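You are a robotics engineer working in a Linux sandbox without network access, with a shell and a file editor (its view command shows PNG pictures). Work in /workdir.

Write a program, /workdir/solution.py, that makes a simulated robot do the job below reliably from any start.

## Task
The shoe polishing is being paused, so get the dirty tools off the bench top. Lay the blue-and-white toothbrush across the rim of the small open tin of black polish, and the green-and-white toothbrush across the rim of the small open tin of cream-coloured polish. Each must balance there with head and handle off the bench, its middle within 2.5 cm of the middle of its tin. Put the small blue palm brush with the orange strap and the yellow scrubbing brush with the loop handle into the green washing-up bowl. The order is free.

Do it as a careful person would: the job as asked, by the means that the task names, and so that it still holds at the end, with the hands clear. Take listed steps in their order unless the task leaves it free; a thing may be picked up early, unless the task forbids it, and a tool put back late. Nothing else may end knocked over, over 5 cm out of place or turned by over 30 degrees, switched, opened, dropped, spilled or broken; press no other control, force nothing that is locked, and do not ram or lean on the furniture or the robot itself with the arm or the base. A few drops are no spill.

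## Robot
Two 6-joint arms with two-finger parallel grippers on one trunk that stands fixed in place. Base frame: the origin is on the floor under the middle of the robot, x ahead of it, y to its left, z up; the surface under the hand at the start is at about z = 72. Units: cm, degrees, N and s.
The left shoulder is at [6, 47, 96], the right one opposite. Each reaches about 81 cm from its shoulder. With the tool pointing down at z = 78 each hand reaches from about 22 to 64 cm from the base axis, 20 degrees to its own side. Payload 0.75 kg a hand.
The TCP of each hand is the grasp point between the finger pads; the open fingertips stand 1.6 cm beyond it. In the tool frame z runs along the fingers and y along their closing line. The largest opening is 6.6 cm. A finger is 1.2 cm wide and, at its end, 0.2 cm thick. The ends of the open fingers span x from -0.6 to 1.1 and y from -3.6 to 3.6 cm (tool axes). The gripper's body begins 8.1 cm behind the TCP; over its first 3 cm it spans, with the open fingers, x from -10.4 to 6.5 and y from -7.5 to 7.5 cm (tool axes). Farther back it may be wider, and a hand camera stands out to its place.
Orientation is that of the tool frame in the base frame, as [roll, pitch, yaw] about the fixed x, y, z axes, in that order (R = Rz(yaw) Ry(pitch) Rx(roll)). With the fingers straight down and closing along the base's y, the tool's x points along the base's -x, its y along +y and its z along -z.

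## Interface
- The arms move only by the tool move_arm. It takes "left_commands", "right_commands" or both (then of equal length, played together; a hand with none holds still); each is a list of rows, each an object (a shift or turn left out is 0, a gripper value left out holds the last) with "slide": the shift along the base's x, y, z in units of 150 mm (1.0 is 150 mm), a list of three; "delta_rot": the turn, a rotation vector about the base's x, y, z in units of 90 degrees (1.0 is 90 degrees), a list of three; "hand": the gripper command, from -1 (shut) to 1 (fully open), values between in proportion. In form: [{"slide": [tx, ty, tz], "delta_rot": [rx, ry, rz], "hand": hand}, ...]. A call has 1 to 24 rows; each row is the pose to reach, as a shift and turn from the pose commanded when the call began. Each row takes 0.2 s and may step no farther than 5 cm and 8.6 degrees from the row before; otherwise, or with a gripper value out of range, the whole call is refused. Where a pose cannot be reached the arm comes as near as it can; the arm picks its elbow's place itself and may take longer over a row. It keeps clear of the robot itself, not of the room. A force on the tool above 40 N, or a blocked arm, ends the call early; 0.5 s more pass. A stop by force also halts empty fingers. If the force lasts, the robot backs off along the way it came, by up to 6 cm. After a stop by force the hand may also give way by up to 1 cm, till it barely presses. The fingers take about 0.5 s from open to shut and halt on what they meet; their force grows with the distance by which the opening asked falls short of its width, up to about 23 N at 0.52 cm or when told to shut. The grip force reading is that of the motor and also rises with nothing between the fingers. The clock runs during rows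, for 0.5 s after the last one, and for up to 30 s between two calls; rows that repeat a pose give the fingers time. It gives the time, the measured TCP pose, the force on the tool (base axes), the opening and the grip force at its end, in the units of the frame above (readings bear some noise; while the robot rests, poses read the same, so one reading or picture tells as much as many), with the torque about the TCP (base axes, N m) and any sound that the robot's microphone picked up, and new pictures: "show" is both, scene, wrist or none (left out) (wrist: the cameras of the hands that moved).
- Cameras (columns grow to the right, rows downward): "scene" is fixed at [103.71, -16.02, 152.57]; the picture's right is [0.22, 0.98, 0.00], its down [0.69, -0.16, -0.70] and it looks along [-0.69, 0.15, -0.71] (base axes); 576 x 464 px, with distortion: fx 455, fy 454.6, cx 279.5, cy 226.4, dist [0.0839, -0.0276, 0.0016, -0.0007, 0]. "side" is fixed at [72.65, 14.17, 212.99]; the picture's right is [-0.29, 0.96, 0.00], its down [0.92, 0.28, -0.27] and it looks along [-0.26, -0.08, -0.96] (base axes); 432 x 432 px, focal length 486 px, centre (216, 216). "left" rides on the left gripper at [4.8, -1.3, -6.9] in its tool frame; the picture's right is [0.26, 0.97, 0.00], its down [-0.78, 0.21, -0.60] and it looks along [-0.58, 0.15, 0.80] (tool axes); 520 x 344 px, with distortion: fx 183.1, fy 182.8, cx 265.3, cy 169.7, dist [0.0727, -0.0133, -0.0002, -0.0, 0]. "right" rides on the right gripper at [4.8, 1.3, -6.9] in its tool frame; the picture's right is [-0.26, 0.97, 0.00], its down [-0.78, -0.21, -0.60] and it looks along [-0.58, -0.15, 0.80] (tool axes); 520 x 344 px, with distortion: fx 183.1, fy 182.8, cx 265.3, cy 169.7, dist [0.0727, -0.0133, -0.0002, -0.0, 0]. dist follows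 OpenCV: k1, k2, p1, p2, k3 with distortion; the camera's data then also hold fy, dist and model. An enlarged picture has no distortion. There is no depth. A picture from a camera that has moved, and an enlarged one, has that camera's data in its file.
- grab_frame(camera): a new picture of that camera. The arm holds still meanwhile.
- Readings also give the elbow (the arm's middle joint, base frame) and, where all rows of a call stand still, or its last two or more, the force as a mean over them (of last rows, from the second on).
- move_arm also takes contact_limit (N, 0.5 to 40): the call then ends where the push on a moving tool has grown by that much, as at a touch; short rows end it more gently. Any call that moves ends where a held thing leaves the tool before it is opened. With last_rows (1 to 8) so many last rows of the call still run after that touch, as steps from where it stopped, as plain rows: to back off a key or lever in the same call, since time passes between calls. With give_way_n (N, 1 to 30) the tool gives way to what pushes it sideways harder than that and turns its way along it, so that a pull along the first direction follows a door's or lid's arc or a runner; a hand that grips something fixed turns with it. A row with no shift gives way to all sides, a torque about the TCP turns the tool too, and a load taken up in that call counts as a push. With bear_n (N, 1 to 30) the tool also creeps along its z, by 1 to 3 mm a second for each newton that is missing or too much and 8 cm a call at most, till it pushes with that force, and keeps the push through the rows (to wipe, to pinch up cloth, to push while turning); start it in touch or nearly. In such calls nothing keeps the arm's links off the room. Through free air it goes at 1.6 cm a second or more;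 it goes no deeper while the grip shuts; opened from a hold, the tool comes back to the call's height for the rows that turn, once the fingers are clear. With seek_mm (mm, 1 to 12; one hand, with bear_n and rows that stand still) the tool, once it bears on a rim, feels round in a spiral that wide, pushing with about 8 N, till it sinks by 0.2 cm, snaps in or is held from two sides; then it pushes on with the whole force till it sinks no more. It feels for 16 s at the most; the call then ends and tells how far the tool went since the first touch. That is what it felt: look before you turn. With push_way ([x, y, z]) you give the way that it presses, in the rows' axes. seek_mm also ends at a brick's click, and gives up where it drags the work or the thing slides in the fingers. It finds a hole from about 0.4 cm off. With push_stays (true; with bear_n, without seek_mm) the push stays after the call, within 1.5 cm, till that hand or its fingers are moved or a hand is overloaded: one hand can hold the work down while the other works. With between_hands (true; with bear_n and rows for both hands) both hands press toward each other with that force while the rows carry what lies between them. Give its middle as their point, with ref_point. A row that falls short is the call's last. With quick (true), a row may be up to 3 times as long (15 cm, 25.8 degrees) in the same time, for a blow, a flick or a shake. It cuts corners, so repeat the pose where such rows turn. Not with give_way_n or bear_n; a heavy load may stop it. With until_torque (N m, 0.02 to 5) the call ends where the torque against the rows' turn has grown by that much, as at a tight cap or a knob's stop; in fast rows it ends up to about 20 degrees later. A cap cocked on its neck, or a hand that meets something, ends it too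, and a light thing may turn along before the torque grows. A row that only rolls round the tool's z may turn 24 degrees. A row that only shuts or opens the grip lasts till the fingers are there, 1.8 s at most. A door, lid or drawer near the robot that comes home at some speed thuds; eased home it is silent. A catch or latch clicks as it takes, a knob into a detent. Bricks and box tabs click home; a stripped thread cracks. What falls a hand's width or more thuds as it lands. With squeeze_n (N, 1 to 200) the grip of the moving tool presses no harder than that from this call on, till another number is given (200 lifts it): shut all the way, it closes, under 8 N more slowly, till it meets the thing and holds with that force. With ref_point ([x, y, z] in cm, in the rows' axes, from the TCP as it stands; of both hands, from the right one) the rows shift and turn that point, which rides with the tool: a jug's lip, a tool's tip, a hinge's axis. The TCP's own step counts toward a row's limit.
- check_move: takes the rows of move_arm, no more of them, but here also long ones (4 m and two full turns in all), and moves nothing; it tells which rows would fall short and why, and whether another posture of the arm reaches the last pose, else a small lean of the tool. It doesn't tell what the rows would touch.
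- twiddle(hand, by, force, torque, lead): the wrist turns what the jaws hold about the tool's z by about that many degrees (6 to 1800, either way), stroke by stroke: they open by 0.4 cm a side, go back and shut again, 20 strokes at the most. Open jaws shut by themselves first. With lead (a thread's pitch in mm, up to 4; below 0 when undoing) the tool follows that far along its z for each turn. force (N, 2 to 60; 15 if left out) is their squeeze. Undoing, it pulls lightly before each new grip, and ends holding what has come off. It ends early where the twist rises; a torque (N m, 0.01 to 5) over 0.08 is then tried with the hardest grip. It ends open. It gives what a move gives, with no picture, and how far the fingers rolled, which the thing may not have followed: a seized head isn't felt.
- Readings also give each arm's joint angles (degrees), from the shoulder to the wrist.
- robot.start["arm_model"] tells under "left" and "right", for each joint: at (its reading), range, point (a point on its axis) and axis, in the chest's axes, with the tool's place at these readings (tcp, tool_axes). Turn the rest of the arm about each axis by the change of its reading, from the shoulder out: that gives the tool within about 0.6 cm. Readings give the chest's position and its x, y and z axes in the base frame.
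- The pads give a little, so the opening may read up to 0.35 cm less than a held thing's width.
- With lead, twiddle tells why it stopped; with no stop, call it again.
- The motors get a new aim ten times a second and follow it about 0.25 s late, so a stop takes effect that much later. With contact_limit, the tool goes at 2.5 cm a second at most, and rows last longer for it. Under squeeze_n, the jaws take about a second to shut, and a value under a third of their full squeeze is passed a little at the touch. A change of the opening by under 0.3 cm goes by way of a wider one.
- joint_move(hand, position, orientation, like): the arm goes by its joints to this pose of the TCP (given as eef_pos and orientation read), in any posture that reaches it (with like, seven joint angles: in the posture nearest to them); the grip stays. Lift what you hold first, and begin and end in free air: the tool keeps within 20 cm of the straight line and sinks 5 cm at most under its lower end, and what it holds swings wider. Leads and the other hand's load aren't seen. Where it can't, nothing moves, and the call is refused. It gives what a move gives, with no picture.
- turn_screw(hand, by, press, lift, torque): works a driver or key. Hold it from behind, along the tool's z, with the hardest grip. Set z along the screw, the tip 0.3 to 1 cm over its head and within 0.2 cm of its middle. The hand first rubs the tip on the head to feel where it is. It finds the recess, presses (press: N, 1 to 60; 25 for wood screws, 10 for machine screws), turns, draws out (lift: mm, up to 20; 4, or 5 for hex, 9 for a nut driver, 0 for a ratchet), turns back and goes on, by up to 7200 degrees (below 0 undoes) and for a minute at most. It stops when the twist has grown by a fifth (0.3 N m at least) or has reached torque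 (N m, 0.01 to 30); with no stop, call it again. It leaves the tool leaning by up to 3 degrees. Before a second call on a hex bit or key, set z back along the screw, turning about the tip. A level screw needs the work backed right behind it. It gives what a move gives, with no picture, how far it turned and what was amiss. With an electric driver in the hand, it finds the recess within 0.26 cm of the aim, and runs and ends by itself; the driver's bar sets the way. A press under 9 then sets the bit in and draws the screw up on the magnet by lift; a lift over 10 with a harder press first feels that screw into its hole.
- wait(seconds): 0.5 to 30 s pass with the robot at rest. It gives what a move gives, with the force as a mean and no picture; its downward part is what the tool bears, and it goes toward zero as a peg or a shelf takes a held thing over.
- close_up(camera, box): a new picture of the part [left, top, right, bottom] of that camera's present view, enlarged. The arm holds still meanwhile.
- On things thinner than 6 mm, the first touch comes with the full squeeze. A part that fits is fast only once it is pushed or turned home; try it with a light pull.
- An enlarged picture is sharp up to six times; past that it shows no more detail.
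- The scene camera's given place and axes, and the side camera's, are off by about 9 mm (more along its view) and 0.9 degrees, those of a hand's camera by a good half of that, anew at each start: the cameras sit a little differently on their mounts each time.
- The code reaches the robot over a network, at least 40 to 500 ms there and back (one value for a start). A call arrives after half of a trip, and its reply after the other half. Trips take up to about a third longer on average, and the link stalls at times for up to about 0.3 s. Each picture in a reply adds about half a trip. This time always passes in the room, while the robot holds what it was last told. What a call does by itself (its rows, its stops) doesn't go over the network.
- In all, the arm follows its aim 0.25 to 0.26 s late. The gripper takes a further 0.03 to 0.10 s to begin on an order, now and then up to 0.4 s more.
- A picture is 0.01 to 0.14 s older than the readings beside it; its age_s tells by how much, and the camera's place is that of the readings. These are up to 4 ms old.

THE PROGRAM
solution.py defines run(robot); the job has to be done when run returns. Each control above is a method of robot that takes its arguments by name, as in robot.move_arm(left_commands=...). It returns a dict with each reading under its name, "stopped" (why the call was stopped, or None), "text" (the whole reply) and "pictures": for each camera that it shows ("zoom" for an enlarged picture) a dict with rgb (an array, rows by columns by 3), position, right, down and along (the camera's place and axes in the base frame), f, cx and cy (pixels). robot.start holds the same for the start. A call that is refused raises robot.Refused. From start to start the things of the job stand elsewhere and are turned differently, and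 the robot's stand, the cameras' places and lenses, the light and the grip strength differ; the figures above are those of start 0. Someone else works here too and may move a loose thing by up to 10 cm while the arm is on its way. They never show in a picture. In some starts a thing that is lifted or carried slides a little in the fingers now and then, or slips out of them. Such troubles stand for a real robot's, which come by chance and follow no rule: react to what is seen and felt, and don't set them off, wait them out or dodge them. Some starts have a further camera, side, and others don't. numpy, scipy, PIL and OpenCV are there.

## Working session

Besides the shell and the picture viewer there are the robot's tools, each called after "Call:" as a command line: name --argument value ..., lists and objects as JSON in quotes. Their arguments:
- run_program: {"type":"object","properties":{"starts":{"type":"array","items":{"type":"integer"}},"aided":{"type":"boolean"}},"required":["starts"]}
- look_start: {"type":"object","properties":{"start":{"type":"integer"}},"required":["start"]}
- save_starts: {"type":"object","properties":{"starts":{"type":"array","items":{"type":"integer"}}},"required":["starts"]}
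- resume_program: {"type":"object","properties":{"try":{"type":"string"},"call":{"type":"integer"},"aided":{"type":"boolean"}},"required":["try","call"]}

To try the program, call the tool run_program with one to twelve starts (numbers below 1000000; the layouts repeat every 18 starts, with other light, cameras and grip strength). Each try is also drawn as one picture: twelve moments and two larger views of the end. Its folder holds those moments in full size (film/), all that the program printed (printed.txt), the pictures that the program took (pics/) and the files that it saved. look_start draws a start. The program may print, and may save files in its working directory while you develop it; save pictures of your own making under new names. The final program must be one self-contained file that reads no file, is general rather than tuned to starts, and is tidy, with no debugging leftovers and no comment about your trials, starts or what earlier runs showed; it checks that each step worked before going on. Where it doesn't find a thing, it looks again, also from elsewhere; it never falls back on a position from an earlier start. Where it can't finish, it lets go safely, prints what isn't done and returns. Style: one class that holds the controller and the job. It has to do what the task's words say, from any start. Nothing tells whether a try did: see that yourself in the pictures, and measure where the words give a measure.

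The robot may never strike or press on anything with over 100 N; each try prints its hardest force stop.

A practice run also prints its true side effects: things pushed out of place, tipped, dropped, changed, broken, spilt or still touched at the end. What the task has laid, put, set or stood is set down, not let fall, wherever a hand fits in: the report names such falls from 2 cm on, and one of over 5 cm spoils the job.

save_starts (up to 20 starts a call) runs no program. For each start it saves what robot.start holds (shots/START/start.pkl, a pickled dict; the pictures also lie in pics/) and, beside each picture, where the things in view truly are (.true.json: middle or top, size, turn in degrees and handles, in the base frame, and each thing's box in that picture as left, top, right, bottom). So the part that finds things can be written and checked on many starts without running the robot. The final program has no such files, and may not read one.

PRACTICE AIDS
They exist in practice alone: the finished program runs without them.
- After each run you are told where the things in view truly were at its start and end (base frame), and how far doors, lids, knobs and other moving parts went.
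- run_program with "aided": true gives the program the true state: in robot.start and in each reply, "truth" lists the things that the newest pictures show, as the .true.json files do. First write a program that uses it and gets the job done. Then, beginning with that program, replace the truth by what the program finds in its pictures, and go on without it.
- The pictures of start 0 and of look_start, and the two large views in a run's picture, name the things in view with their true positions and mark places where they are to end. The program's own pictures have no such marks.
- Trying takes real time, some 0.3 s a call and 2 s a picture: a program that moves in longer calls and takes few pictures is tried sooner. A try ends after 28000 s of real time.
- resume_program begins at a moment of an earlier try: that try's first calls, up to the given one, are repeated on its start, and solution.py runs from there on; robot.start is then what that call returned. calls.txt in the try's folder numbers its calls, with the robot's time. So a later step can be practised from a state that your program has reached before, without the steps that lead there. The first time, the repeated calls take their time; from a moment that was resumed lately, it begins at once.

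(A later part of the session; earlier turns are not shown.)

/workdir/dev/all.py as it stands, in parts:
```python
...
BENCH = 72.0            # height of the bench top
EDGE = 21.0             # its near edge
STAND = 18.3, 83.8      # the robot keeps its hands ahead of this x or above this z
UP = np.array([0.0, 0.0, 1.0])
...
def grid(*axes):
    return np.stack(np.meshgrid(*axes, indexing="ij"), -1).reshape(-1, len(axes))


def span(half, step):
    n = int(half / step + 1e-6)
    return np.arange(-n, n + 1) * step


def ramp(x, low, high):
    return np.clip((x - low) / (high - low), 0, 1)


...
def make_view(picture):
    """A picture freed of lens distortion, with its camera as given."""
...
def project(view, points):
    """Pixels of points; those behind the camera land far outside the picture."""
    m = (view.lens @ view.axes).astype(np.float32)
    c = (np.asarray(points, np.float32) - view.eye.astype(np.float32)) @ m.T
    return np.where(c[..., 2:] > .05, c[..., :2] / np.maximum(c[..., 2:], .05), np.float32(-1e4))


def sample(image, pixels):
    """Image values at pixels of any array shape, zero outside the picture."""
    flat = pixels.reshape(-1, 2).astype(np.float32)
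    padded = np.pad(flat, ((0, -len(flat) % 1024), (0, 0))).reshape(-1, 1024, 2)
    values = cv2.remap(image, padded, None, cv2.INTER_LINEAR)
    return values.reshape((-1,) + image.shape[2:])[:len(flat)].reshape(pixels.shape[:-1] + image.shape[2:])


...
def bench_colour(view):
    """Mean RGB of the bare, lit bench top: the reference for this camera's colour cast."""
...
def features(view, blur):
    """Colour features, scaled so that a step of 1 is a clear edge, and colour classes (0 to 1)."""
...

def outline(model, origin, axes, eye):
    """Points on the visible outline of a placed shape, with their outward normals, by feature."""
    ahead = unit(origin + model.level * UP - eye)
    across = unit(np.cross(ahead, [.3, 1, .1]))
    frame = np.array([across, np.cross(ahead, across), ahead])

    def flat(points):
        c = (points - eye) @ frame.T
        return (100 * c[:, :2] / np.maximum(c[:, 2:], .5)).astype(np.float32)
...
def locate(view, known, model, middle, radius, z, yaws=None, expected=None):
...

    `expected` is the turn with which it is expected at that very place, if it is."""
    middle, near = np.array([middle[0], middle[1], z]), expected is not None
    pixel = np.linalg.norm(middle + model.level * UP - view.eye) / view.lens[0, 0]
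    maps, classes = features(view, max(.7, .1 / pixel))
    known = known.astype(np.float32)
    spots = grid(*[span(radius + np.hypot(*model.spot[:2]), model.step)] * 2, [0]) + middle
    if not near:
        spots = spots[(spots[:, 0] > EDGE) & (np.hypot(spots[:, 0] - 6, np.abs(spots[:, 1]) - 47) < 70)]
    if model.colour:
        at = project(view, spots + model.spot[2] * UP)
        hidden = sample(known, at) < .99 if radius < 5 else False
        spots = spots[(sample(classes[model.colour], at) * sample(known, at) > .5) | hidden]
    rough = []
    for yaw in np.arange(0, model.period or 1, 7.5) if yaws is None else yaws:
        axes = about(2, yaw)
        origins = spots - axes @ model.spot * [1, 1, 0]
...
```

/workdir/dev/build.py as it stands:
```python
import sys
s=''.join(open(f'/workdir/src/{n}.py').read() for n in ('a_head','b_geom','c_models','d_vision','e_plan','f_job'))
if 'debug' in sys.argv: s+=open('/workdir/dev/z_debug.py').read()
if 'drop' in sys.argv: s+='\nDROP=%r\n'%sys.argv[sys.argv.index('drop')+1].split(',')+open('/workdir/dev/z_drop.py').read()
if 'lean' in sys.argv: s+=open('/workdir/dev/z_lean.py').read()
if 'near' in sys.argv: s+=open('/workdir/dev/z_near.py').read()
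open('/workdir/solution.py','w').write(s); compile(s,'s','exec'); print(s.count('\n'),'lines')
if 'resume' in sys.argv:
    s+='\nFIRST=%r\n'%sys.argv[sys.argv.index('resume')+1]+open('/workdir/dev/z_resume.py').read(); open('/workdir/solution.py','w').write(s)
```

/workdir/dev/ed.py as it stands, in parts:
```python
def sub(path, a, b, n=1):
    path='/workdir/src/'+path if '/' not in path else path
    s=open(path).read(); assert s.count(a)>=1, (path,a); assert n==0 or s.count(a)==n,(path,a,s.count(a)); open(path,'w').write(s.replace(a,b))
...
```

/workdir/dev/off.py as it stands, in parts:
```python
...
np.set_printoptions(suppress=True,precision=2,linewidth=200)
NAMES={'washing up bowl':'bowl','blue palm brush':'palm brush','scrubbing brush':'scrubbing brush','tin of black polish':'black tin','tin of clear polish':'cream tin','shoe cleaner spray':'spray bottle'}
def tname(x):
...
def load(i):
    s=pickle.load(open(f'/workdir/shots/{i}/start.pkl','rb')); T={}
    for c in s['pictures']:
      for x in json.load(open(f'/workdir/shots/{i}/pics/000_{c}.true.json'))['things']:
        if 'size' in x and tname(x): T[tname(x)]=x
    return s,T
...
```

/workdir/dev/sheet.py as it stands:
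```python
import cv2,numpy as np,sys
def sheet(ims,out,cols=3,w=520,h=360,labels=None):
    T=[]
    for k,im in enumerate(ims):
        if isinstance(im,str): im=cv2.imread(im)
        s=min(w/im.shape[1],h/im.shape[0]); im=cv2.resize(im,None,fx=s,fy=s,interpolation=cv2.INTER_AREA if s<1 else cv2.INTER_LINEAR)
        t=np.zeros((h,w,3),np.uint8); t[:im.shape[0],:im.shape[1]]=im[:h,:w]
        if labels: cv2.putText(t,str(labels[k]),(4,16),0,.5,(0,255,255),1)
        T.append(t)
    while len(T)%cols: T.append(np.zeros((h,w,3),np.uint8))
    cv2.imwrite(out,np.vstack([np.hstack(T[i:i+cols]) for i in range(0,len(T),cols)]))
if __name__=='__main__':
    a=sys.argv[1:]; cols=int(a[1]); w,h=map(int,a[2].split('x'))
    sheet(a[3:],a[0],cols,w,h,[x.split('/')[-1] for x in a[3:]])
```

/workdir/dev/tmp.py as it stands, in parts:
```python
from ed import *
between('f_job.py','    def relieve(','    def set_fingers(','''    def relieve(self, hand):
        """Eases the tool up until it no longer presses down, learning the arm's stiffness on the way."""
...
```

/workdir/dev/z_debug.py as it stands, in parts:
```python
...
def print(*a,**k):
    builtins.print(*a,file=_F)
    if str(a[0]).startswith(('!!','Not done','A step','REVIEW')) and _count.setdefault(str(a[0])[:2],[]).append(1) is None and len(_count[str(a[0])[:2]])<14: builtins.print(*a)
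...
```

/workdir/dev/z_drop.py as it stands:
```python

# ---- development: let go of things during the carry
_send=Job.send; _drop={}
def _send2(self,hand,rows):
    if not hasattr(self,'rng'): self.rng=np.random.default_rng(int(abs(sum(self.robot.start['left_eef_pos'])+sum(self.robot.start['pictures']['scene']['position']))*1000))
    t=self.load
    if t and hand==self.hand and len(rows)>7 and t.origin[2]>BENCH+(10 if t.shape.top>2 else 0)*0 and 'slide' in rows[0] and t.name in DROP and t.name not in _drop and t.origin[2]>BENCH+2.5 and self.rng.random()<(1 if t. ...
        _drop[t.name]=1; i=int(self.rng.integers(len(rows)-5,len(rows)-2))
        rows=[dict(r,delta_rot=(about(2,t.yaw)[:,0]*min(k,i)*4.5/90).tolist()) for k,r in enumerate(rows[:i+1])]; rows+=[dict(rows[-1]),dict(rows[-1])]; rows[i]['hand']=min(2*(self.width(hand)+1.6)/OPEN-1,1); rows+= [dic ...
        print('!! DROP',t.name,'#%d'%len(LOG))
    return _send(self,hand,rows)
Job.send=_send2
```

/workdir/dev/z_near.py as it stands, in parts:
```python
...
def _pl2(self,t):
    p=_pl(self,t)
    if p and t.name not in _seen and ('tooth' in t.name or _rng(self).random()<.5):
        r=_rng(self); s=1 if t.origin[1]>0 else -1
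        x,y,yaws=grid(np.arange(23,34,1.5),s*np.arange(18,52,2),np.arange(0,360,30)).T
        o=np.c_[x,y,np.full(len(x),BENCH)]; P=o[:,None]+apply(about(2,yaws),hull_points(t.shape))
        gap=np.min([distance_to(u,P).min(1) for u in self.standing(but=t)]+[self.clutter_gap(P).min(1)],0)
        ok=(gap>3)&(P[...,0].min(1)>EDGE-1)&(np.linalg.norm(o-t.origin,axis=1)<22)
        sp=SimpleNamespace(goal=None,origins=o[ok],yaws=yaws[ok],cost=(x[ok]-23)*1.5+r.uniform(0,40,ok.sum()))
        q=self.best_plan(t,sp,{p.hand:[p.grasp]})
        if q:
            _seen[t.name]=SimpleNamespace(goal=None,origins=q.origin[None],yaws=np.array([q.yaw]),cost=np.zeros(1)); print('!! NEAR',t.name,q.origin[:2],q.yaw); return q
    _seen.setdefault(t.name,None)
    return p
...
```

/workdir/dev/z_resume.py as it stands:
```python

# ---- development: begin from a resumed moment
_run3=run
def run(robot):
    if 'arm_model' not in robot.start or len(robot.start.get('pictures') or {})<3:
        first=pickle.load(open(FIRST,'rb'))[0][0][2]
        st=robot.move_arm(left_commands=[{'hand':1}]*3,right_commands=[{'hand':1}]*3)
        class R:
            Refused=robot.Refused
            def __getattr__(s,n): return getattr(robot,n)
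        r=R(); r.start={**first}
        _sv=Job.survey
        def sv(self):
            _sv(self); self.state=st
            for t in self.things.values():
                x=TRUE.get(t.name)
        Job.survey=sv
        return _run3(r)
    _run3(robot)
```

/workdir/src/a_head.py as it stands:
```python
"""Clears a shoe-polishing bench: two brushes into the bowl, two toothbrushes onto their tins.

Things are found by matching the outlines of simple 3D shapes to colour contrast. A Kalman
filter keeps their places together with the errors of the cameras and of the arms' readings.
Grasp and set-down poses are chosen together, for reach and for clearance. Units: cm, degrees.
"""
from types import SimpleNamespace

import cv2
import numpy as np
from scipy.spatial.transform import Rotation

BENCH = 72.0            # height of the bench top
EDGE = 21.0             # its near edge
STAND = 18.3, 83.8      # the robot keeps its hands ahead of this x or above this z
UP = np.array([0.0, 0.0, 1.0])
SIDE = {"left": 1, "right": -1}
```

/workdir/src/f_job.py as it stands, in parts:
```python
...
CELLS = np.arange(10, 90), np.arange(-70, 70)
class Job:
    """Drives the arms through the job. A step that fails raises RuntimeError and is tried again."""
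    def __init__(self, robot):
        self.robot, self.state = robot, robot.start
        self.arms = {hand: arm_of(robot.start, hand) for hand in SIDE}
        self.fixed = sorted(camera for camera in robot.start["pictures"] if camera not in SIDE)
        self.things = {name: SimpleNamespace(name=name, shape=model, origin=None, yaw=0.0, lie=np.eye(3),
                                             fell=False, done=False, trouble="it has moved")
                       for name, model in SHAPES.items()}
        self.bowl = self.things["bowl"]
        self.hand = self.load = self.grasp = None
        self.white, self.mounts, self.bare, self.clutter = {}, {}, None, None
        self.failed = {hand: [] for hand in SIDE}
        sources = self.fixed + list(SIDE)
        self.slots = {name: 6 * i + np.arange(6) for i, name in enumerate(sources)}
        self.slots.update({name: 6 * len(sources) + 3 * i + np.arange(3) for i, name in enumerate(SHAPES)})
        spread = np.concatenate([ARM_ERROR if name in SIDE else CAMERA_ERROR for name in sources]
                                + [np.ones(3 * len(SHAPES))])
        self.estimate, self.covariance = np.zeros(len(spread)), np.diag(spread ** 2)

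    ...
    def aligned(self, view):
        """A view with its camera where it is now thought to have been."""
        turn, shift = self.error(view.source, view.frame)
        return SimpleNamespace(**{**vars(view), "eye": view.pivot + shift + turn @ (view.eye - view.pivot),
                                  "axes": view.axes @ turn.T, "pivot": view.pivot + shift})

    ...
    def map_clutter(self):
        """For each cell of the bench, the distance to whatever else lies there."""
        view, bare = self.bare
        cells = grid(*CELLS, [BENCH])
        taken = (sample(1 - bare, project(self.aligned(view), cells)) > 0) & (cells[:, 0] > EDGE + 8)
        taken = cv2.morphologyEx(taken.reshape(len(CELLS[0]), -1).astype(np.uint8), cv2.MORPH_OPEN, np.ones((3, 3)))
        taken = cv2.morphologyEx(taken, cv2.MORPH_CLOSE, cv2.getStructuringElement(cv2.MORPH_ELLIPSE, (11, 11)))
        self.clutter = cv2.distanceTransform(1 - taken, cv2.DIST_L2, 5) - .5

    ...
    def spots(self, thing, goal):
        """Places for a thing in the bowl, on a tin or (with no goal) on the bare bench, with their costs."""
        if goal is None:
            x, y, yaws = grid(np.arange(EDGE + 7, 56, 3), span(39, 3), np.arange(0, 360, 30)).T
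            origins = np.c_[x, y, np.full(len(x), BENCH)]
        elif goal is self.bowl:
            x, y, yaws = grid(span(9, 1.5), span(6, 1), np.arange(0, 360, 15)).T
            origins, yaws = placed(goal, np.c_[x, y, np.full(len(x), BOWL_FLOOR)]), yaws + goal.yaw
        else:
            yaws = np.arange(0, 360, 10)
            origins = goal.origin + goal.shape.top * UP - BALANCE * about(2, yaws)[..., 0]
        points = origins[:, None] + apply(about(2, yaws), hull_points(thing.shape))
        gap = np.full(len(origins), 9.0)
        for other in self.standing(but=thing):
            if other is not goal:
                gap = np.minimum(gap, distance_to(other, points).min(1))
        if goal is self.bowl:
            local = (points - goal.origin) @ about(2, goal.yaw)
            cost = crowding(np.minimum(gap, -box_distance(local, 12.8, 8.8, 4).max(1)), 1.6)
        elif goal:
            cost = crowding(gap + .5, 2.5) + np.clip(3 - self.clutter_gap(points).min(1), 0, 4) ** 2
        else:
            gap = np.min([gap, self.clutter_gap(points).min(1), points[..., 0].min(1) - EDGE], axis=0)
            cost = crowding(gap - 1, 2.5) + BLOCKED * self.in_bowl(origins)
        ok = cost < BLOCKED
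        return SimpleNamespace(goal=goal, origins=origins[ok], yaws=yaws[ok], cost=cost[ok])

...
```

```bash
cd /workdir/dev && cat off.py && export OMP_NUM_THREADS=1 && cat > edge1.py <<'E'
from off import *
tiles=[]
for i in range(18):
    s,T=load(i)
    J=Job(SimpleNamespace(start=s))
    v=make_view(s['pictures']['scene'])
    xs,ys=np.arange(10,60,.25),np.arange(-70,70,.25)
    top=sample(v.rgb,project(v,grid(xs,ys,[BENCH]))).reshape(len(xs),len(ys),3).copy()
    for x in (21,26,31):
        r=int((x-10)*4); top[r,::6]=(255,255,0)
    cv2.putText(top,str(i),(3,20),0,.7,(255,255,255),2)
    tiles.append(top[:140])
    print(i,np.round(T['bowl']['centre'][:2],1),np.round(T['spray bottle']['centre'][:2],1) if 'spray bottle' in T else None, sorted(s['pictures']))
im=np.vstack([np.hstack(tiles[k:k+3]) for k in range(0,18,3)])
cv2.imwrite('a.png',im[...,::-1])
E
python3 edge1.py
```

```text
import sys,json,pickle,time; sys.path.insert(0,'/workdir/dev')
from sheet import sheet
exec(compile(''.join(open(f'/workdir/src/{n}.py').read() for n in ('a_head','b_geom','c_models','d_vision','e_plan','f_job')),'/workdir/dev/all.py','exec'))
open('/workdir/dev/all.py','w').write(''.join(open(f'/workdir/src/{n}.py').read() for n in ('a_head','b_geom','c_models','d_vision','e_plan','f_job')))
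np.set_printoptions(suppress=True,precision=2,linewidth=200)
NAMES={'washing up bowl':'bowl','blue palm brush':'palm brush','scrubbing brush':'scrubbing brush','tin of black polish':'black tin','tin of clear polish':'cream tin','shoe cleaner spray':'spray bottle'}
def tname(x):
    if x['name']=='toothbrush': return 'blue toothbrush' if x['centre'][1]>0 else 'green toothbrush'
    return NAMES.get(x['name'])
def load(i):
    s=pickle.load(open(f'/workdir/shots/{i}/start.pkl','rb')); T={}
    for c in s['pictures']:
      for x in json.load(open(f'/workdir/shots/{i}/pics/000_{c}.true.json'))['things']:
        if 'size' in x and tname(x): T[tname(x)]=x
    return s,T
def draw(im,view,model,fit,lie=np.eye(3),col=(0,0,255),r=0):
    for rows in outline(model,fit.origin,about(2,fit.yaw)@lie,view.eye).values():
        for u in project(view,rows[:,:3]): cv2.circle(im,(int(round(u[0])),int(round(u[1]))),r,col,-1)
0 [38.8 -3. ] None ['left', 'right', 'scene', 'side']
1 [40.  0.] None ['left', 'right', 'scene', 'side']
2 [37.5 -6.1] None ['left', 'right', 'scene', 'side']
3 [ 45.  -12.6] None ['left', 'right', 'scene', 'side']
4 [41.6  0.8] None ['left', 'right', 'scene', 'side']
5 [41.9 -0.6] None ['left', 'right', 'scene', 'side']
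6 [40.  0.] None ['left', 'right', 'scene', 'side']
7 [38.  2.] None ['left', 'right', 'scene', 'side']
8 [36.8  5.5] None ['left', 'right', 'scene', 'side']
9 [38.2  3.2] None ['left', 'right', 'scene', 'side']
10 [38.4 -0.1] None ['left', 'right', 'scene', 'side']
11 [45.6 -4.1] None ['left', 'right', 'scene', 'side']
12 [36.7  3.9] None ['left', 'right', 'scene', 'side']
13 [43.1  3.2] None ['left', 'right', 'scene', 'side']
14 [39.7 -1. ] None ['left', 'right', 'scene', 'side']
15 [34.5  3.2] None ['left', 'right', 'scene', 'side']
16 [35.   0.8] None ['left', 'right', 'scene', 'side']
17 [37.   5.8] None ['left', 'right', 'scene', 'side']
```

View /workdir/dev/a.png

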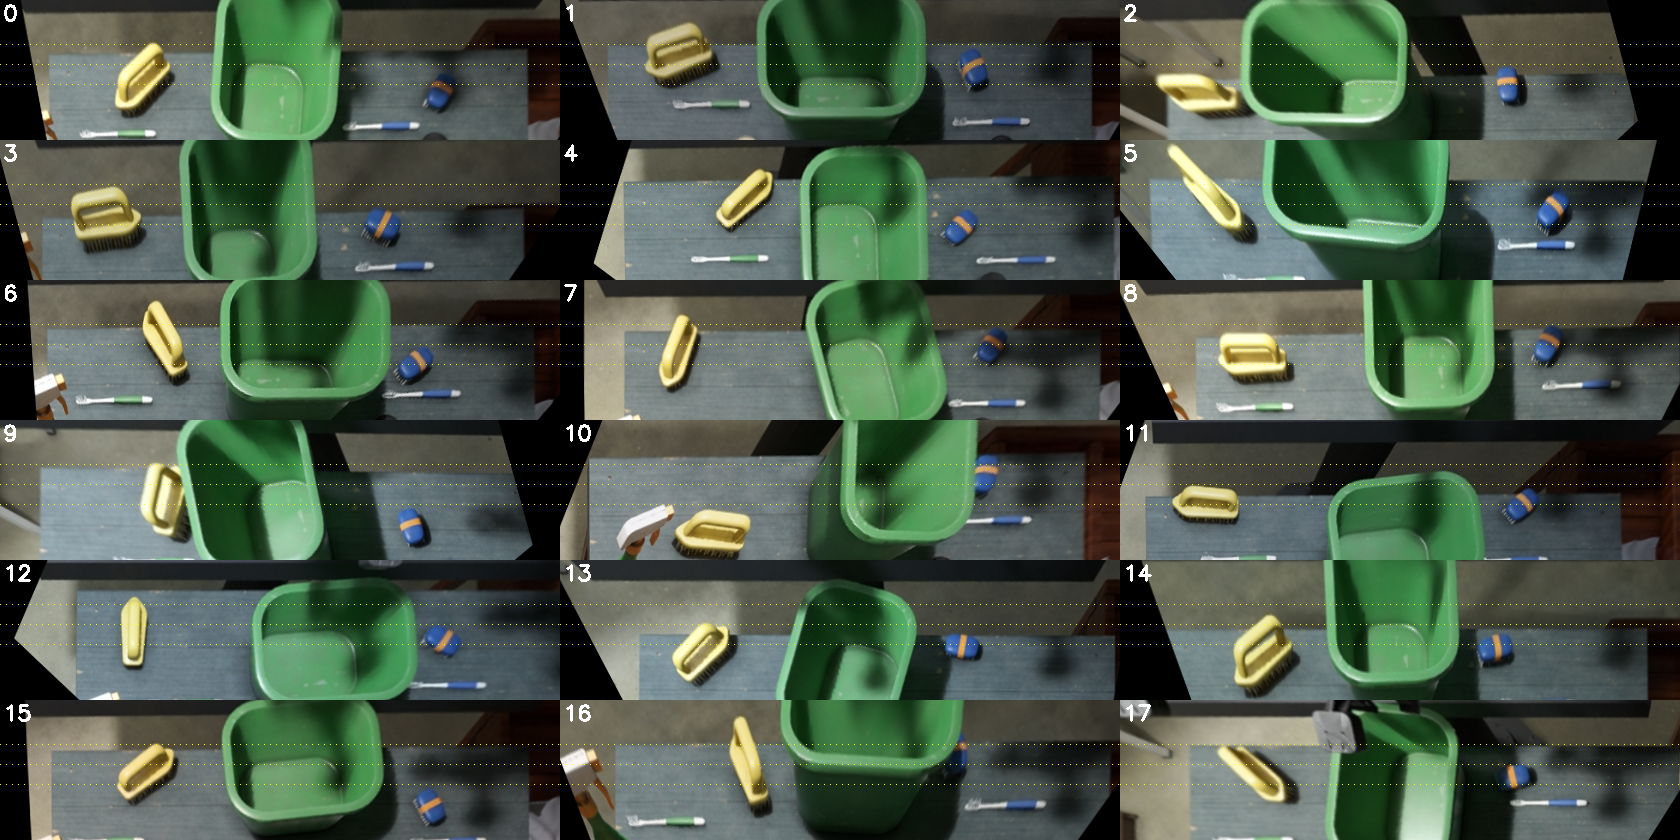

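Call:
save_starts --starts '[18,19,20,21,22,23,24,25,26,27,28,29,30,31,32,33,34,35,36,37]'

```text
shots/18: start.pkl, pics/000_scene.true.json, pics/000_right.true.json, pics/000_left.true.json, pics/000_side.true.json
shots/19: start.pkl, pics/000_scene.true.json, pics/000_right.true.json, pics/000_left.true.json, pics/000_side.true.json
shots/20: start.pkl, pics/000_scene.true.json, pics/000_right.true.json, pics/000_left.true.json, pics/000_side.true.json
shots/21: start.pkl, pics/000_scene.true.json, pics/000_right.true.json, pics/000_left.true.json, pics/000_side.true.json
shots/22: start.pkl, pics/000_scene.true.json, pics/000_right.true.json, pics/000_left.true.json, pics/000_side.true.json
shots/23: start.pkl, pics/000_scene.true.json, pics/000_right.true.json, pics/000_left.true.json, pics/000_side.true.json
shots/24: start.pkl, pics/000_scene.true.json, pics/000_right.true.json, pics/000_left.true.json, pics/000_side.true.json
shots/25: start.pkl, pics/000_scene.true.json, pics/000_right.true.json, pics/000_left.true.json, pics/000_side.true.json
shots/26: start.pkl, pics/000_scene.true.json, pics/000_right.true.json, pics/000_left.true.json, pics/000_side.true.json
shots/27: start.pkl, pics/000_scene.true.json, pics/000_right.true.json, pics/000_left.true.json, pics/000_side.true.json
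shots/28: start.pkl, pics/000_scene.true.json, pics/000_right.true.json, pics/000_left.true.json, pics/000_side.true.json
shots/29: start.pkl, pics/000_scene.true.json, pics/000_right.true.json, pics/000_left.true.json, pics/000_side.true.json
shots/30: start.pkl, pics/000_scene.true.json, pics/000_right.true.json, pics/000_left.true.json, pics/000_side.true.json
shots/31: start.pkl, pics/000_scene.true.json, pics/000_right.true.json, pics/000_left.true.json, pics/000_side.true.json
shots/32: start.pkl, pics/000_scene.true.json, pics/000_right.true.json, pics/000_left.true.json, pics/000_side.true.json
shots/33: start.pkl, pics/000_scene.true.json, pics/000_right.true.json, pics/000_left.true.json, pics/000_side.true.json
shots/34: start.pkl, pics/000_scene.true.json, pics/000_right.true.json, pics/000_left.true.json, pics/000_side.true.json
shots/35: start.pkl, pics/000_scene.true.json, pics/000_right.true.json, pics/000_left.true.json, pics/000_side.true.json
shots/36: start.pkl, pics/000_scene.true.json, pics/000_right.true.json, pics/000_left.true.json, pics/000_side.true.json
shots/37: start.pkl, pics/000_scene.true.json, pics/000_right.true.json, pics/000_left.true.json, pics/000_side.true.json
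```

```bash
cd /workdir && for s in 2 11 14; do echo "== $s"; grep -n -E "NEAR|lost|find|see " runs/022_start$s/dbg.txt | tail -22 | cut -c1-170; done
```

```text
== 2
53:!! NEAR scrubbing brush [ 26. -46.] 240.0
110:!! NEAR blue toothbrush [26. 30.] 240.0
148:!! #116 place lost blue toothbrush
218:!! NEAR green toothbrush [ 30.5 -38. ] 270.0
256:!! #186 place lost green toothbrush
351:!! #239 pick lost blue toothbrush
454:!! #285 pick lost blue toothbrush
== 11
12:!! NEAR palm brush [26. 32.] 90.0
107:!! NEAR blue toothbrush [27.5 30. ] 270.0
146:!! #112 place lost blue toothbrush
216:!! NEAR green toothbrush [ 27.5 -38. ] 240.0
251:!! #179 place lost green toothbrush
338:!! #228 pick lost blue toothbrush
437:!! #274 pick lost blue toothbrush
== 14
12:!! NEAR palm brush [24.5 22. ] 30.0
45:!! #32 place lost palm brush
130:!! NEAR blue toothbrush [29. 42.] 330.0
166:!! #137 place lost blue toothbrush
221:!! NEAR green toothbrush [ 32. -38.] 270.0
263:!! #211 place lost green toothbrush
357:!! #260 pick lost palm brush
434:!! #307 pick lost palm brush
```

```bash
cd /workdir && sed -n 325,352p runs/022_start2/dbg.txt | cut -c1-200; echo; sed -n 338,358p runs/022_start14/dbg.txt | cut -c1-200; cat dev/z_debug.py
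```

```text
  #235 NOT SEEN scene cream tin (14,)
  #235 NOT SEEN side cream tin (14,)
  #235 seen side cream tin [ 65.45 -26.42  72.  ] 0 q0.91 v0.74 c1.00  err [ 0.06 -0.04] 0 tilt 0 z [72.0, 74.0] [ 0.19  0.61  0.33 -0.27  0.05  0.11]
  #235 NOT SEEN scene green toothbrush (14,)
  #235 NOT SEEN scene green toothbrush (14,)
  #235 NOT SEEN scene green toothbrush (14,)
  #235 NOT SEEN scene green toothbrush (14,)
  #235 NOT SEEN scene green toothbrush (14,)
  #235 NOT SEEN scene green toothbrush (14,)
  #235 NOT SEEN scene green toothbrush (14,)
  #235 NOT SEEN side green toothbrush (14,)
  #235 NOT SEEN side green toothbrush (14,)
  #235 NOT SEEN side green toothbrush (14,)
  #235 NOT SEEN side green toothbrush (14,)
  #235 NOT SEEN side green toothbrush (14,)
  #235 NOT SEEN side green toothbrush (14,)
  #235 NOT SEEN side green toothbrush (14,)
  #235 seen side green toothbrush [ 65.83 -26.18  74.  ] 9 q0.82 v1.00 c0.94  err [ 0.26 -0.12] -0 tilt 4 z [73.9, 75.7] [ 0.18  0.58  0.38 -0.27  0.06  0.17]
REVIEW ['blue toothbrush']
PLAN blue toothbrush left black tin cost 0.5 take 0.3 [-2.06  0.    1.62] [ 0.14 -0.   -0.99] [58.9  21.21 74.  ] 280
      #236 t349.7 r n4 d[-1.27 -0.53 -2.97] ->[32.95, -45.08, 106.2] F[12.9, 2.1, 6.2] w3.46 
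      #237 t350.9 l n2 d[0 0 0] ->[33.05, 44.73, 106.27] F[-1.9, -1.1, -1.9] w3.80 
      #238 t353.9 l n12 d[ -5.36 -11.94 -19.73] ->[27.98, 32.89, 87.08] F[3.0, 0.1, 7.0] w3.80 
  #239 NOT SEEN left blue toothbrush (14,)
  #239 NOT SEEN left blue toothbrush (14,)
  #239 NOT SEEN left blue toothbrush (14,)
!! #239 pick lost blue toothbrush
      #240 t359.0 l n18 d[-3.49 -1.66 14.93] ->[24.1, 31.28, 100.99] F[-2.9, 2.5, -10.0] w3.80 

  #256 NOT SEEN scene green toothbrush (14,)
  #256 NOT SEEN scene green toothbrush (14,)
  #256 NOT SEEN scene green toothbrush (14,)
  #256 NOT SEEN scene green toothbrush (14,)
  #256 NOT SEEN scene green toothbrush (14,)
  #256 NOT SEEN side green toothbrush (14,)
  #256 NOT SEEN side green toothbrush (14,)
  #256 NOT SEEN side green toothbrush (14,)
  #256 NOT SEEN side green toothbrush (14,)
  #256 NOT SEEN side green toothbrush (14,)
  #256 NOT SEEN side green toothbrush (14,)
  #256 NOT SEEN side green toothbrush (14,)
  #256 seen scene green toothbrush [ 66.85 -20.26  74.  ] 8 q0.86 v1.00 c0.97  err [-0.53  0.64] -0 tilt 4 z [73.9, 75.7] [ 0.48 -0.05 -0.29 -0.38  0.64 -0.47]
REVIEW ['palm brush']
PLAN palm brush left bowl cost 23.8 take 2.6 [ 0.36 -0.03  2.36] [-0.28  0.17 -0.95] [45.36 -1.77 72.5 ] 167
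      #257 t376.3 r n4 d[-1.4  -0.78 -3.01] ->[33.06, -44.63, 106.34] F[14.8, 3.2, 7.5] w3.41 
      #258 t377.5 l n2 d[0 0 0] ->[34.17, 44.75, 108.01] F[0.9, -0.3, -0.7] w6.52 
      #259 t381.0 l n14 d[ -6.48 -22.71 -21.09] ->[27.24, 22.58, 87.09] F[-6.4, 5.7, 3.3] w6.52 
  #260 NOT SEEN left palm brush (14,)
!! #260 pick lost palm brush
      #261 t385.2 l n16 d[-3.96  0.98 14.94] ->[23.47, 23.27, 101.22] F[1.5, -1.7, -7.4] w6.52 

# ---- development logging
import pickle, traceback, functools, time
np.set_printoptions(suppress=True, precision=2, linewidth=220)
import builtins; _count={}
_F=open('dbg.txt','w',buffering=1)
def print(*a,**k):
    builtins.print(*a,file=_F)
    if str(a[0]).startswith(('!!','Not done','A step','REVIEW')) and _count.setdefault(str(a[0])[:2],[]).append(1) is None and len(_count[str(a[0])[:2]])<14: builtins.print(*a)
LOG=[]; TRUE={}; NOTES=[]
_N={'washing up bowl':'bowl','blue palm brush':'palm brush','scrubbing brush':'scrubbing brush','tin of black polish':'black tin','tin of clear polish':'cream tin','shoe cleaner spray':'spray bottle'}
def _truth(r):
    for x in r.get('truth') or []:
        n=_N.get(x['name']) or (('blue toothbrush' if x['centre'][1]>0 else 'green toothbrush') if x['name']=='toothbrush' else None)
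        if n and 'centre' in x: TRUE[n]=x
class Proxy:
    def __init__(s,r): s.r=r; s.start=r.start; s.Refused=r.Refused; LOG.append(('start',{},r.start)); _truth(r.start)
    def __getattr__(s,n):
        def call(**kw):
            r=getattr(s.r,n)(**kw); LOG.append((n,kw,r)); _truth(r)
            if n=='move_arm' and (VERBOSE or r['stopped']):
                h='left' if 'left_commands' in kw else 'right'; rows=kw[h+'_commands']
                print('      #%d t%.1f %s n%d d%s ->%s F%s w%.2f %s'%(len(LOG)-1,r['t'],h[0],len(rows),np.array(rows[-1].get('slide',[0,0,0]))*15,r[h+'_eef_pos'],r[h+'_ft_force'],r[h+'_gripper_width'],r['stopped'] or ''))
            return r
        return call
VERBOSE=True
def _wrap(name,after):
    f=getattr(Job,name)
    @functools.wraps(f)
    def g(self,*a,**k):
        try: r=f(self,*a,**k)
        except (RuntimeError,LookupError) as e:
            if not getattr(e,'told',0): e.told=1; print('!! #%d'%(len(LOG)-1),name,('slipped' if name=='send' else 'lost') if isinstance(e,LookupError) else '',getattr(e.args[0],'name',e))
            raise
        if after: after(self,r,*a,**k)
        return r
    setattr(Job,name,g)
def _err(t):
    x=TRUE.get(t.name)
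    return '' if not x else 'err %s %.0f tilt %s z %s'%(t.origin[:2]-x['centre'][:2],wrap(t.yaw-x['yaw'],t.shape.period or 1),x.get('tilt'),x['foot_top_z'])
def _note(self,t,view,ok): NOTES.append((len(LOG)-1,view.source,view.eye,view.axes,t.name,None if t.origin is None else t.origin.copy(),t.yaw,t.lie,ok))
def _reg(self,r,t,fit,may_have_moved):
    view=fit.view
    if may_have_moved or not r: print('  #%d seen'%(len(LOG)-1),view.source,t.name+('' if fit.shape is SHAPES[t.name] else ' TOPPLED%d'%fit.shape.pitch),fit.origin,'%.0f q%.2f v%.2f c%.2f'%(fit.yaw,fit.quality,fit.visible,fit.colour),'' if r else 'GATED',_err(t),self.estimate[self.slots[view.source]])
    NOTES.append((len(LOG)-1,view.source,view.eye,view.axes,t.name,fit.origin.copy(),fit.yaw,getattr(fit,'lie',np.eye(3)),may_have_moved))
_wrap('register',_reg)
_wrap('search',lambda s,r,t,m,v,*a,**k: r or t.name=='spray bottle' or print('  #%d NOT SEEN'%(len(LOG)-1),v.source,t.name,a))
def _load(s,v,cam):
    if s.load:
        print('  #%d load'%(len(LOG)-1),cam,'at',s.load.origin,'w',s.width(s.hand),_err(s.load)); _note(s,s.load,s.aligned(v),False)
_wrap('grab',_load)
def _plan(s,p,t): print('!! no plan',t.name) if not p else print('PLAN',t.name,p.hand,p.goal and p.goal.name,'cost %.1f take %.1f'%(p.cost,p.grasp.cost),p.grasp.tcp,p.grasp.axes[:,2],p.origin,'%.0f'%p.yaw)
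_wrap('plan',_plan)
_wrap('spot_for_load',lambda s,p,g: print('  spot cost %.1f'%p.cost,p.origin,'%.0f'%p.yaw))
_wrap('lower',lambda s,r,*a,**k: print('  #%d touch'%(len(LOG)-1),r))
_wrap('pick',lambda s,r,*a: print('  picked, width',s.width(s.hand)))
_wrap('put_away',lambda s,r,t: print('== #%d'%(len(LOG)-1),t.name,'done' if t.done else 'NOT DONE','t',s.state['t'],'cpu %.0f'%time.process_time()))
_wrap('review',lambda s,r: print('REVIEW',[n for n in GOALS if not s.things[n].done]))
for _n in ('send','place','find','recover','set_down'): _wrap(_n,None)
def run(robot):
    try: Job(Proxy(robot)).run()
    except Exception: print('!!',traceback.format_exc())
    pickle.dump((LOG,NOTES),open('log.pkl','wb'))
import copy
SNAPS=[]
def _snap(name):
    f=getattr(Job,name)
    def g(self,*a,**k):
        st={k2:v for k2,v in self.state.items() if k2 not in ('pictures','text','truth')}
        view=[x for x in a if hasattr(x,'rgb')][0]
        SNAPS.append(dict(call=len(LOG)-1,fn=name,thing=(a[0].name if name=='search' else self.load.name),radius=(a[3] if len(a)>3 else k.get('radius')),toppled=[m is a[1] for m in [SHAPES[a[0].name]]+FALLEN.get(a[0].name,[])].index(True),view=view,state=st,
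          things={n:{k3:copy.deepcopy(v) for k3,v in vars(t).items() if k3!='shape'} for n,t in self.things.items()},estimate=self.estimate.copy(),covariance=self.covariance.copy(),hand=self.hand,load=self.load and self.load.name,grasp=copy.deepcopy(self.grasp),white=self.white,mounts=self.mounts,truth=copy.deepcopy(TRUE)))
        return f(self,*a,**k)
    setattr(Job,name,g)
_snap('search')
_run=run
def run(robot):
    _run(robot); pickle.dump(SNAPS,open('snaps.pkl','wb'))
_wrap('plan_push',lambda s,p,t: print('!! PUSH',p and (p.tcp,p.axes[:,2],p.shift,round(p.cost))))
_wrap('nudge',None)
```

```bash
cd /workdir/dev && export OMP_NUM_THREADS=1 && cat > edge2.py <<'E'
from off import *
def near_edge(view):
    xs=np.arange(12,38,.5)
    tint=features(view,1.0)[0]
    rgb=cv2.GaussianBlur(view.rgb.astype(np.float32),(0,0),1)*(100/view.white).astype(np.float32)
    r,g,b=np.moveaxis(np.log(rgb+6),-1,0)
    out=[]
    for m in (ramp(np.hypot(r-g,b-g),.11,.06), ramp(tint['neutral'],1.5,.5), ramp(r-b,.2,.05)):
        p=sample(m.astype(np.float32),project(view,grid(xs,span(55,1),[BENCH]))).reshape(len(xs),-1).mean(1)
        st=np.convolve(p,[1]*5+[0]+[-1]*5,'valid')/5
        out.append((xs[5+st.argmax()],round(float(st.max()),2)))
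    return out
for i in list(range(18)):
  row=[]
  for k in (i,i+18,i+36):
    try: s,T=load(k)
    except Exception: continue
    for c in ('scene',):
        v=make_view(s['pictures'][c]); v.white=bench_colour(v)
        row.append(' '.join('%.1f(%.2f)'%x for x in near_edge(v)))
  print(i,' | '.join(row))
E
python3 edge2.py
```

```text
0 23.0(0.55) 23.0(0.58) 23.0(0.59) | 22.5(0.40) 22.5(0.48) 22.5(0.53) | 20.5(0.41) 20.5(0.44) 20.5(0.50)
1 20.5(0.40) 20.5(0.43) 21.0(0.45) | 22.0(0.39) 22.0(0.44) 22.0(0.45) | 22.5(0.35) 22.5(0.40) 23.0(0.39)
2 28.5(0.30) 28.5(0.31) 28.5(0.37) | 28.5(0.35) 28.5(0.43) 28.5(0.42)
3 28.0(0.39) 28.0(0.42) 28.0(0.44) | 28.5(0.27) 28.5(0.44) 28.5(0.39)
4 19.5(0.54) 19.5(0.54) 19.5(0.56) | 22.0(0.56) 22.0(0.56) 22.0(0.58)
5 20.5(0.40) 20.0(0.47) 20.5(0.47) | 24.5(0.43) 24.0(0.44) 24.5(0.48)
6 21.5(0.48) 21.5(0.47) 21.5(0.49) | 20.5(0.50) 20.5(0.50) 20.5(0.51)
7 22.5(0.54) 22.5(0.56) 22.5(0.58) | 26.0(0.49) 26.0(0.51) 26.0(0.52)
8 23.5(0.33) 22.5(0.38) 22.5(0.37) | 23.0(0.44) 23.0(0.64) 23.0(0.65)
9 23.0(0.42) 22.5(0.49) 22.5(0.51) | 20.0(0.59) 20.0(0.58) 20.0(0.59)
10 19.0(0.56) 19.0(0.53) 19.0(0.60) | 23.5(0.39) 23.5(0.61) 23.5(0.57)
11 28.5(0.40) 28.5(0.46) 28.5(0.47) | 27.5(0.36) 27.5(0.35) 27.5(0.41)
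12 17.5(0.54) 17.5(0.56) 17.5(0.64) | 14.5(0.57) 14.5(0.56) 14.5(0.61)
13 28.5(0.40) 28.5(0.52) 28.5(0.52) | 30.0(0.27) 30.0(0.39) 30.0(0.38)
14 27.0(0.49) 27.0(0.52) 27.0(0.52) | 27.5(0.67) 27.5(0.67) 27.5(0.67)
15 22.0(0.48) 22.0(0.49) 22.0(0.50) | 22.5(0.28) 22.5(0.41) 23.0(0.39)
16 21.0(0.46) 21.0(0.45) 21.0(0.45) | 24.5(0.51) 24.5(0.56) 24.5(0.57)
17 21.5(0.29) 21.5(0.52) 21.5(0.47) | 23.0(0.46) 23.0(0.54) 23.0(0.51)
```

```bash
cd /workdir/dev && export OMP_NUM_THREADS=1 && cat pl.py && python3 pl.py $(seq 0 17) > pl_before.txt; cat > e1.py <<'E'
from ed import *
sub('a_head.py','EDGE = 21.0             # its near edge\n','')
sub('d_vision.py','spots[:, 0] > EDGE)','spots[:, 0] > STAND[0])')
sub('d_vision.py','def outline(model','''def near_edge(view):
    """The x at which the bench's colour begins."""
    xs = np.arange(10, 38, .5)
    alike = ramp(features(view, 1.0)[0]["neutral"], 1.5, .5)
    share = sample(alike, project(view, grid(xs, span(55, 1), [BENCH]))).reshape(len(xs), -1).mean(1)
    return xs[5 + np.convolve(share, np.sign(span(5, 1))[::-1], "valid").argmax()]


def outline(model''')
sub('f_job.py','self.white, self.mounts, self.bare, self.clutter = {}, {}, None, None','self.white, self.mounts = {}, {}\n        self.bare = self.clutter = self.edge = None')
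sub('f_job.py','''        """For each cell of the bench, the distance to whatever else lies there."""
        view, bare = self.bare
        cells = grid(*CELLS, [BENCH])
        taken = (sample(1 - bare, project(self.aligned(view), cells)) > 0) & (cells[:, 0] > EDGE + 8)
''','''        """Finds the bench's edge and, for each of its cells, the distance to whatever else lies there."""
        view, bare = self.bare
        seen, cells = self.aligned(view), grid(*CELLS, [BENCH])
        self.edge = near_edge(seen)
        taken = (sample(1 - bare, project(seen, cells)) > 0) & (cells[:, 0] > self.edge + 6)
''')
sub('f_job.py','np.arange(EDGE + 7, 56, 3)','np.arange(28, 56, 3)')
sub('f_job.py','points[..., 0].min(1) - EDGE]','points[..., 0].min(1) - self.edge - 1]')
E
python3 e1.py; sed -i 's/>EDGE-1)/>self.edge+1)/; s/np.arange(23,34,1.5)/np.arange(23,40,1.5)/' z_near.py; python3 pl.py $(seq 0 17) > pl_after.txt; diff <(cut -c1-150 pl_before.txt) <(cut -c1-150 pl_after.txt) | head -30; grep -n EDGE *.py | grep -v all.py
```

```text
"""plans at the true places of the layouts"""
from mc import *
def one(i):
    J=setup(i); s='%2d'%i
    for n in GOALS:
        t=J.things[n]; p=J.plan(t)
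        s+=' | '+('%s %s %4.1f/%4.1f tilt %2.0f'%(p.hand[0],'R' if p.goal is None else ' ',p.cost,p.grasp.cost,np.degrees(np.arccos(-p.grasp.axes[2,2]))) if p else 'NONE')
        if p: t.origin,t.yaw,t.done=p.origin.copy(),p.yaw,True
    return s
if __name__=='__main__': print('\n'.join(Pool(2).map(one,range(18),1)))
4c4
<  3 | l R  3.5/ 0.0 tilt  0 | r    0.0/ 0.0 tilt  0 | l    0.0/ 0.0 tilt  0 | r    8.0/ 6.4 tilt 19
---
>  3 | l R  5.3/ 0.0 tilt  0 | r    0.0/ 0.0 tilt  0 | l    0.0/ 0.0 tilt  0 | r    8.0/ 6.4 tilt 19
e1.py:2:sub('a_head.py','EDGE = 21.0             # its near edge\n','')
e1.py:3:sub('d_vision.py','spots[:, 0] > EDGE)','spots[:, 0] > STAND[0])')
e1.py:17:        taken = (sample(1 - bare, project(self.aligned(view), cells)) > 0) & (cells[:, 0] > EDGE + 8)
e1.py:24:sub('f_job.py','np.arange(EDGE + 7, 56, 3)','np.arange(28, 56, 3)')
e1.py:25:sub('f_job.py','points[..., 0].min(1) - EDGE]','points[..., 0].min(1) - self.edge - 1]')
mc.py:20:        if P[:,0].min()<EDGE or box_distance((P-b.origin)@about(2,b.yaw),17,13,8).min()<-2.5: continue
```

```bash
cd /workdir/dev && sed -i 's/<EDGE or/<J.edge or/' mc.py && cat mc.py && cd .. && python3 dev/build.py debug near
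```

```text
"""moved things: how often is there no grasp?"""
from off import *
from multiprocessing import Pool
def setup(i):
    s,T=load(i); J=Job(SimpleNamespace(start=s)); J.survey()
    for n,x in T.items():
        t=J.things[n]; yaw=x['yaw']
        if t.origin is not None and n!='spray bottle':
            yaw=t.yaw+wrap(yaw-t.yaw,90)
        J.reset(t,[*x['centre'][:2],BENCH],yaw)
    if J.things['spray bottle'].origin is None: J.reset(J.things['spray bottle'],[57,-50,72],110)
    for h in SIDE: J.estimate[J.slots[h]]=0
    J.map_clutter(); return J
def moves(J,n,rng,count):
    t=J.things[n]; o,y=t.origin.copy(),t.yaw; k=0
    for _ in range(count*10):
        t.origin=o+about(2,rng.uniform(0,360))@[rng.uniform(5,10),0,0]; t.yaw=y+rng.normal()*6
        P=placed(t,hull_points(t.shape)); P[:,2]=72.5
        b=J.bowl
        if P[:,0].min()<J.edge or box_distance((P-b.origin)@about(2,b.yaw),17,13,8).min()<-2.5: continue
        if any(distance_to(u,P).min()<.3 for u in J.standing(but=t) if u is not b): continue
        yield t; k+=1
        if k==count: break
    t.origin,t.yaw=o,y
def one(i):
    J=setup(i); rng=np.random.default_rng(i); out=[]
    for n in GOALS:
        for t in moves(J,n,rng,40):
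            c=min([w.cost for h in SIDE for w in J.ways_to_take(h,t)[:1]] or [w.cost for h in SIDE for w in J.ways_to_take(h,t,True)[:1]],default=1e3)
            b=J.bowl; P=placed(t,hull_points(t.shape))
            out.append((i,n,t.origin.copy(),t.yaw,c,box_distance((P-b.origin)@about(2,b.yaw),17,13,8).min(),min((distance_to(u,P).min(),u.name) for u in J.standing(but=t) if u is not b)))
    return out
if __name__=='__main__':
    R=sum(Pool(2).map(one,range(18),1),[]); pickle.dump(R,open('mc.pkl','wb'))
    for n in GOALS:
        c=np.array([r[4] for r in R if r[1]==n]); print(n,len(c),'none %.3f  >60 %.3f >30 %.3f >15 %.3f'%((c>=1e3).mean(),(c>60).mean(),(c>30).mean(),(c>15).mean()))
    for r in R:
        if r[4]>60: print(r[0],r[1],r[2][:2],'%.0f cost %.0f bowl %.1f'%r[3:6],'%.1f %s'%r[6])
1555 lines
```

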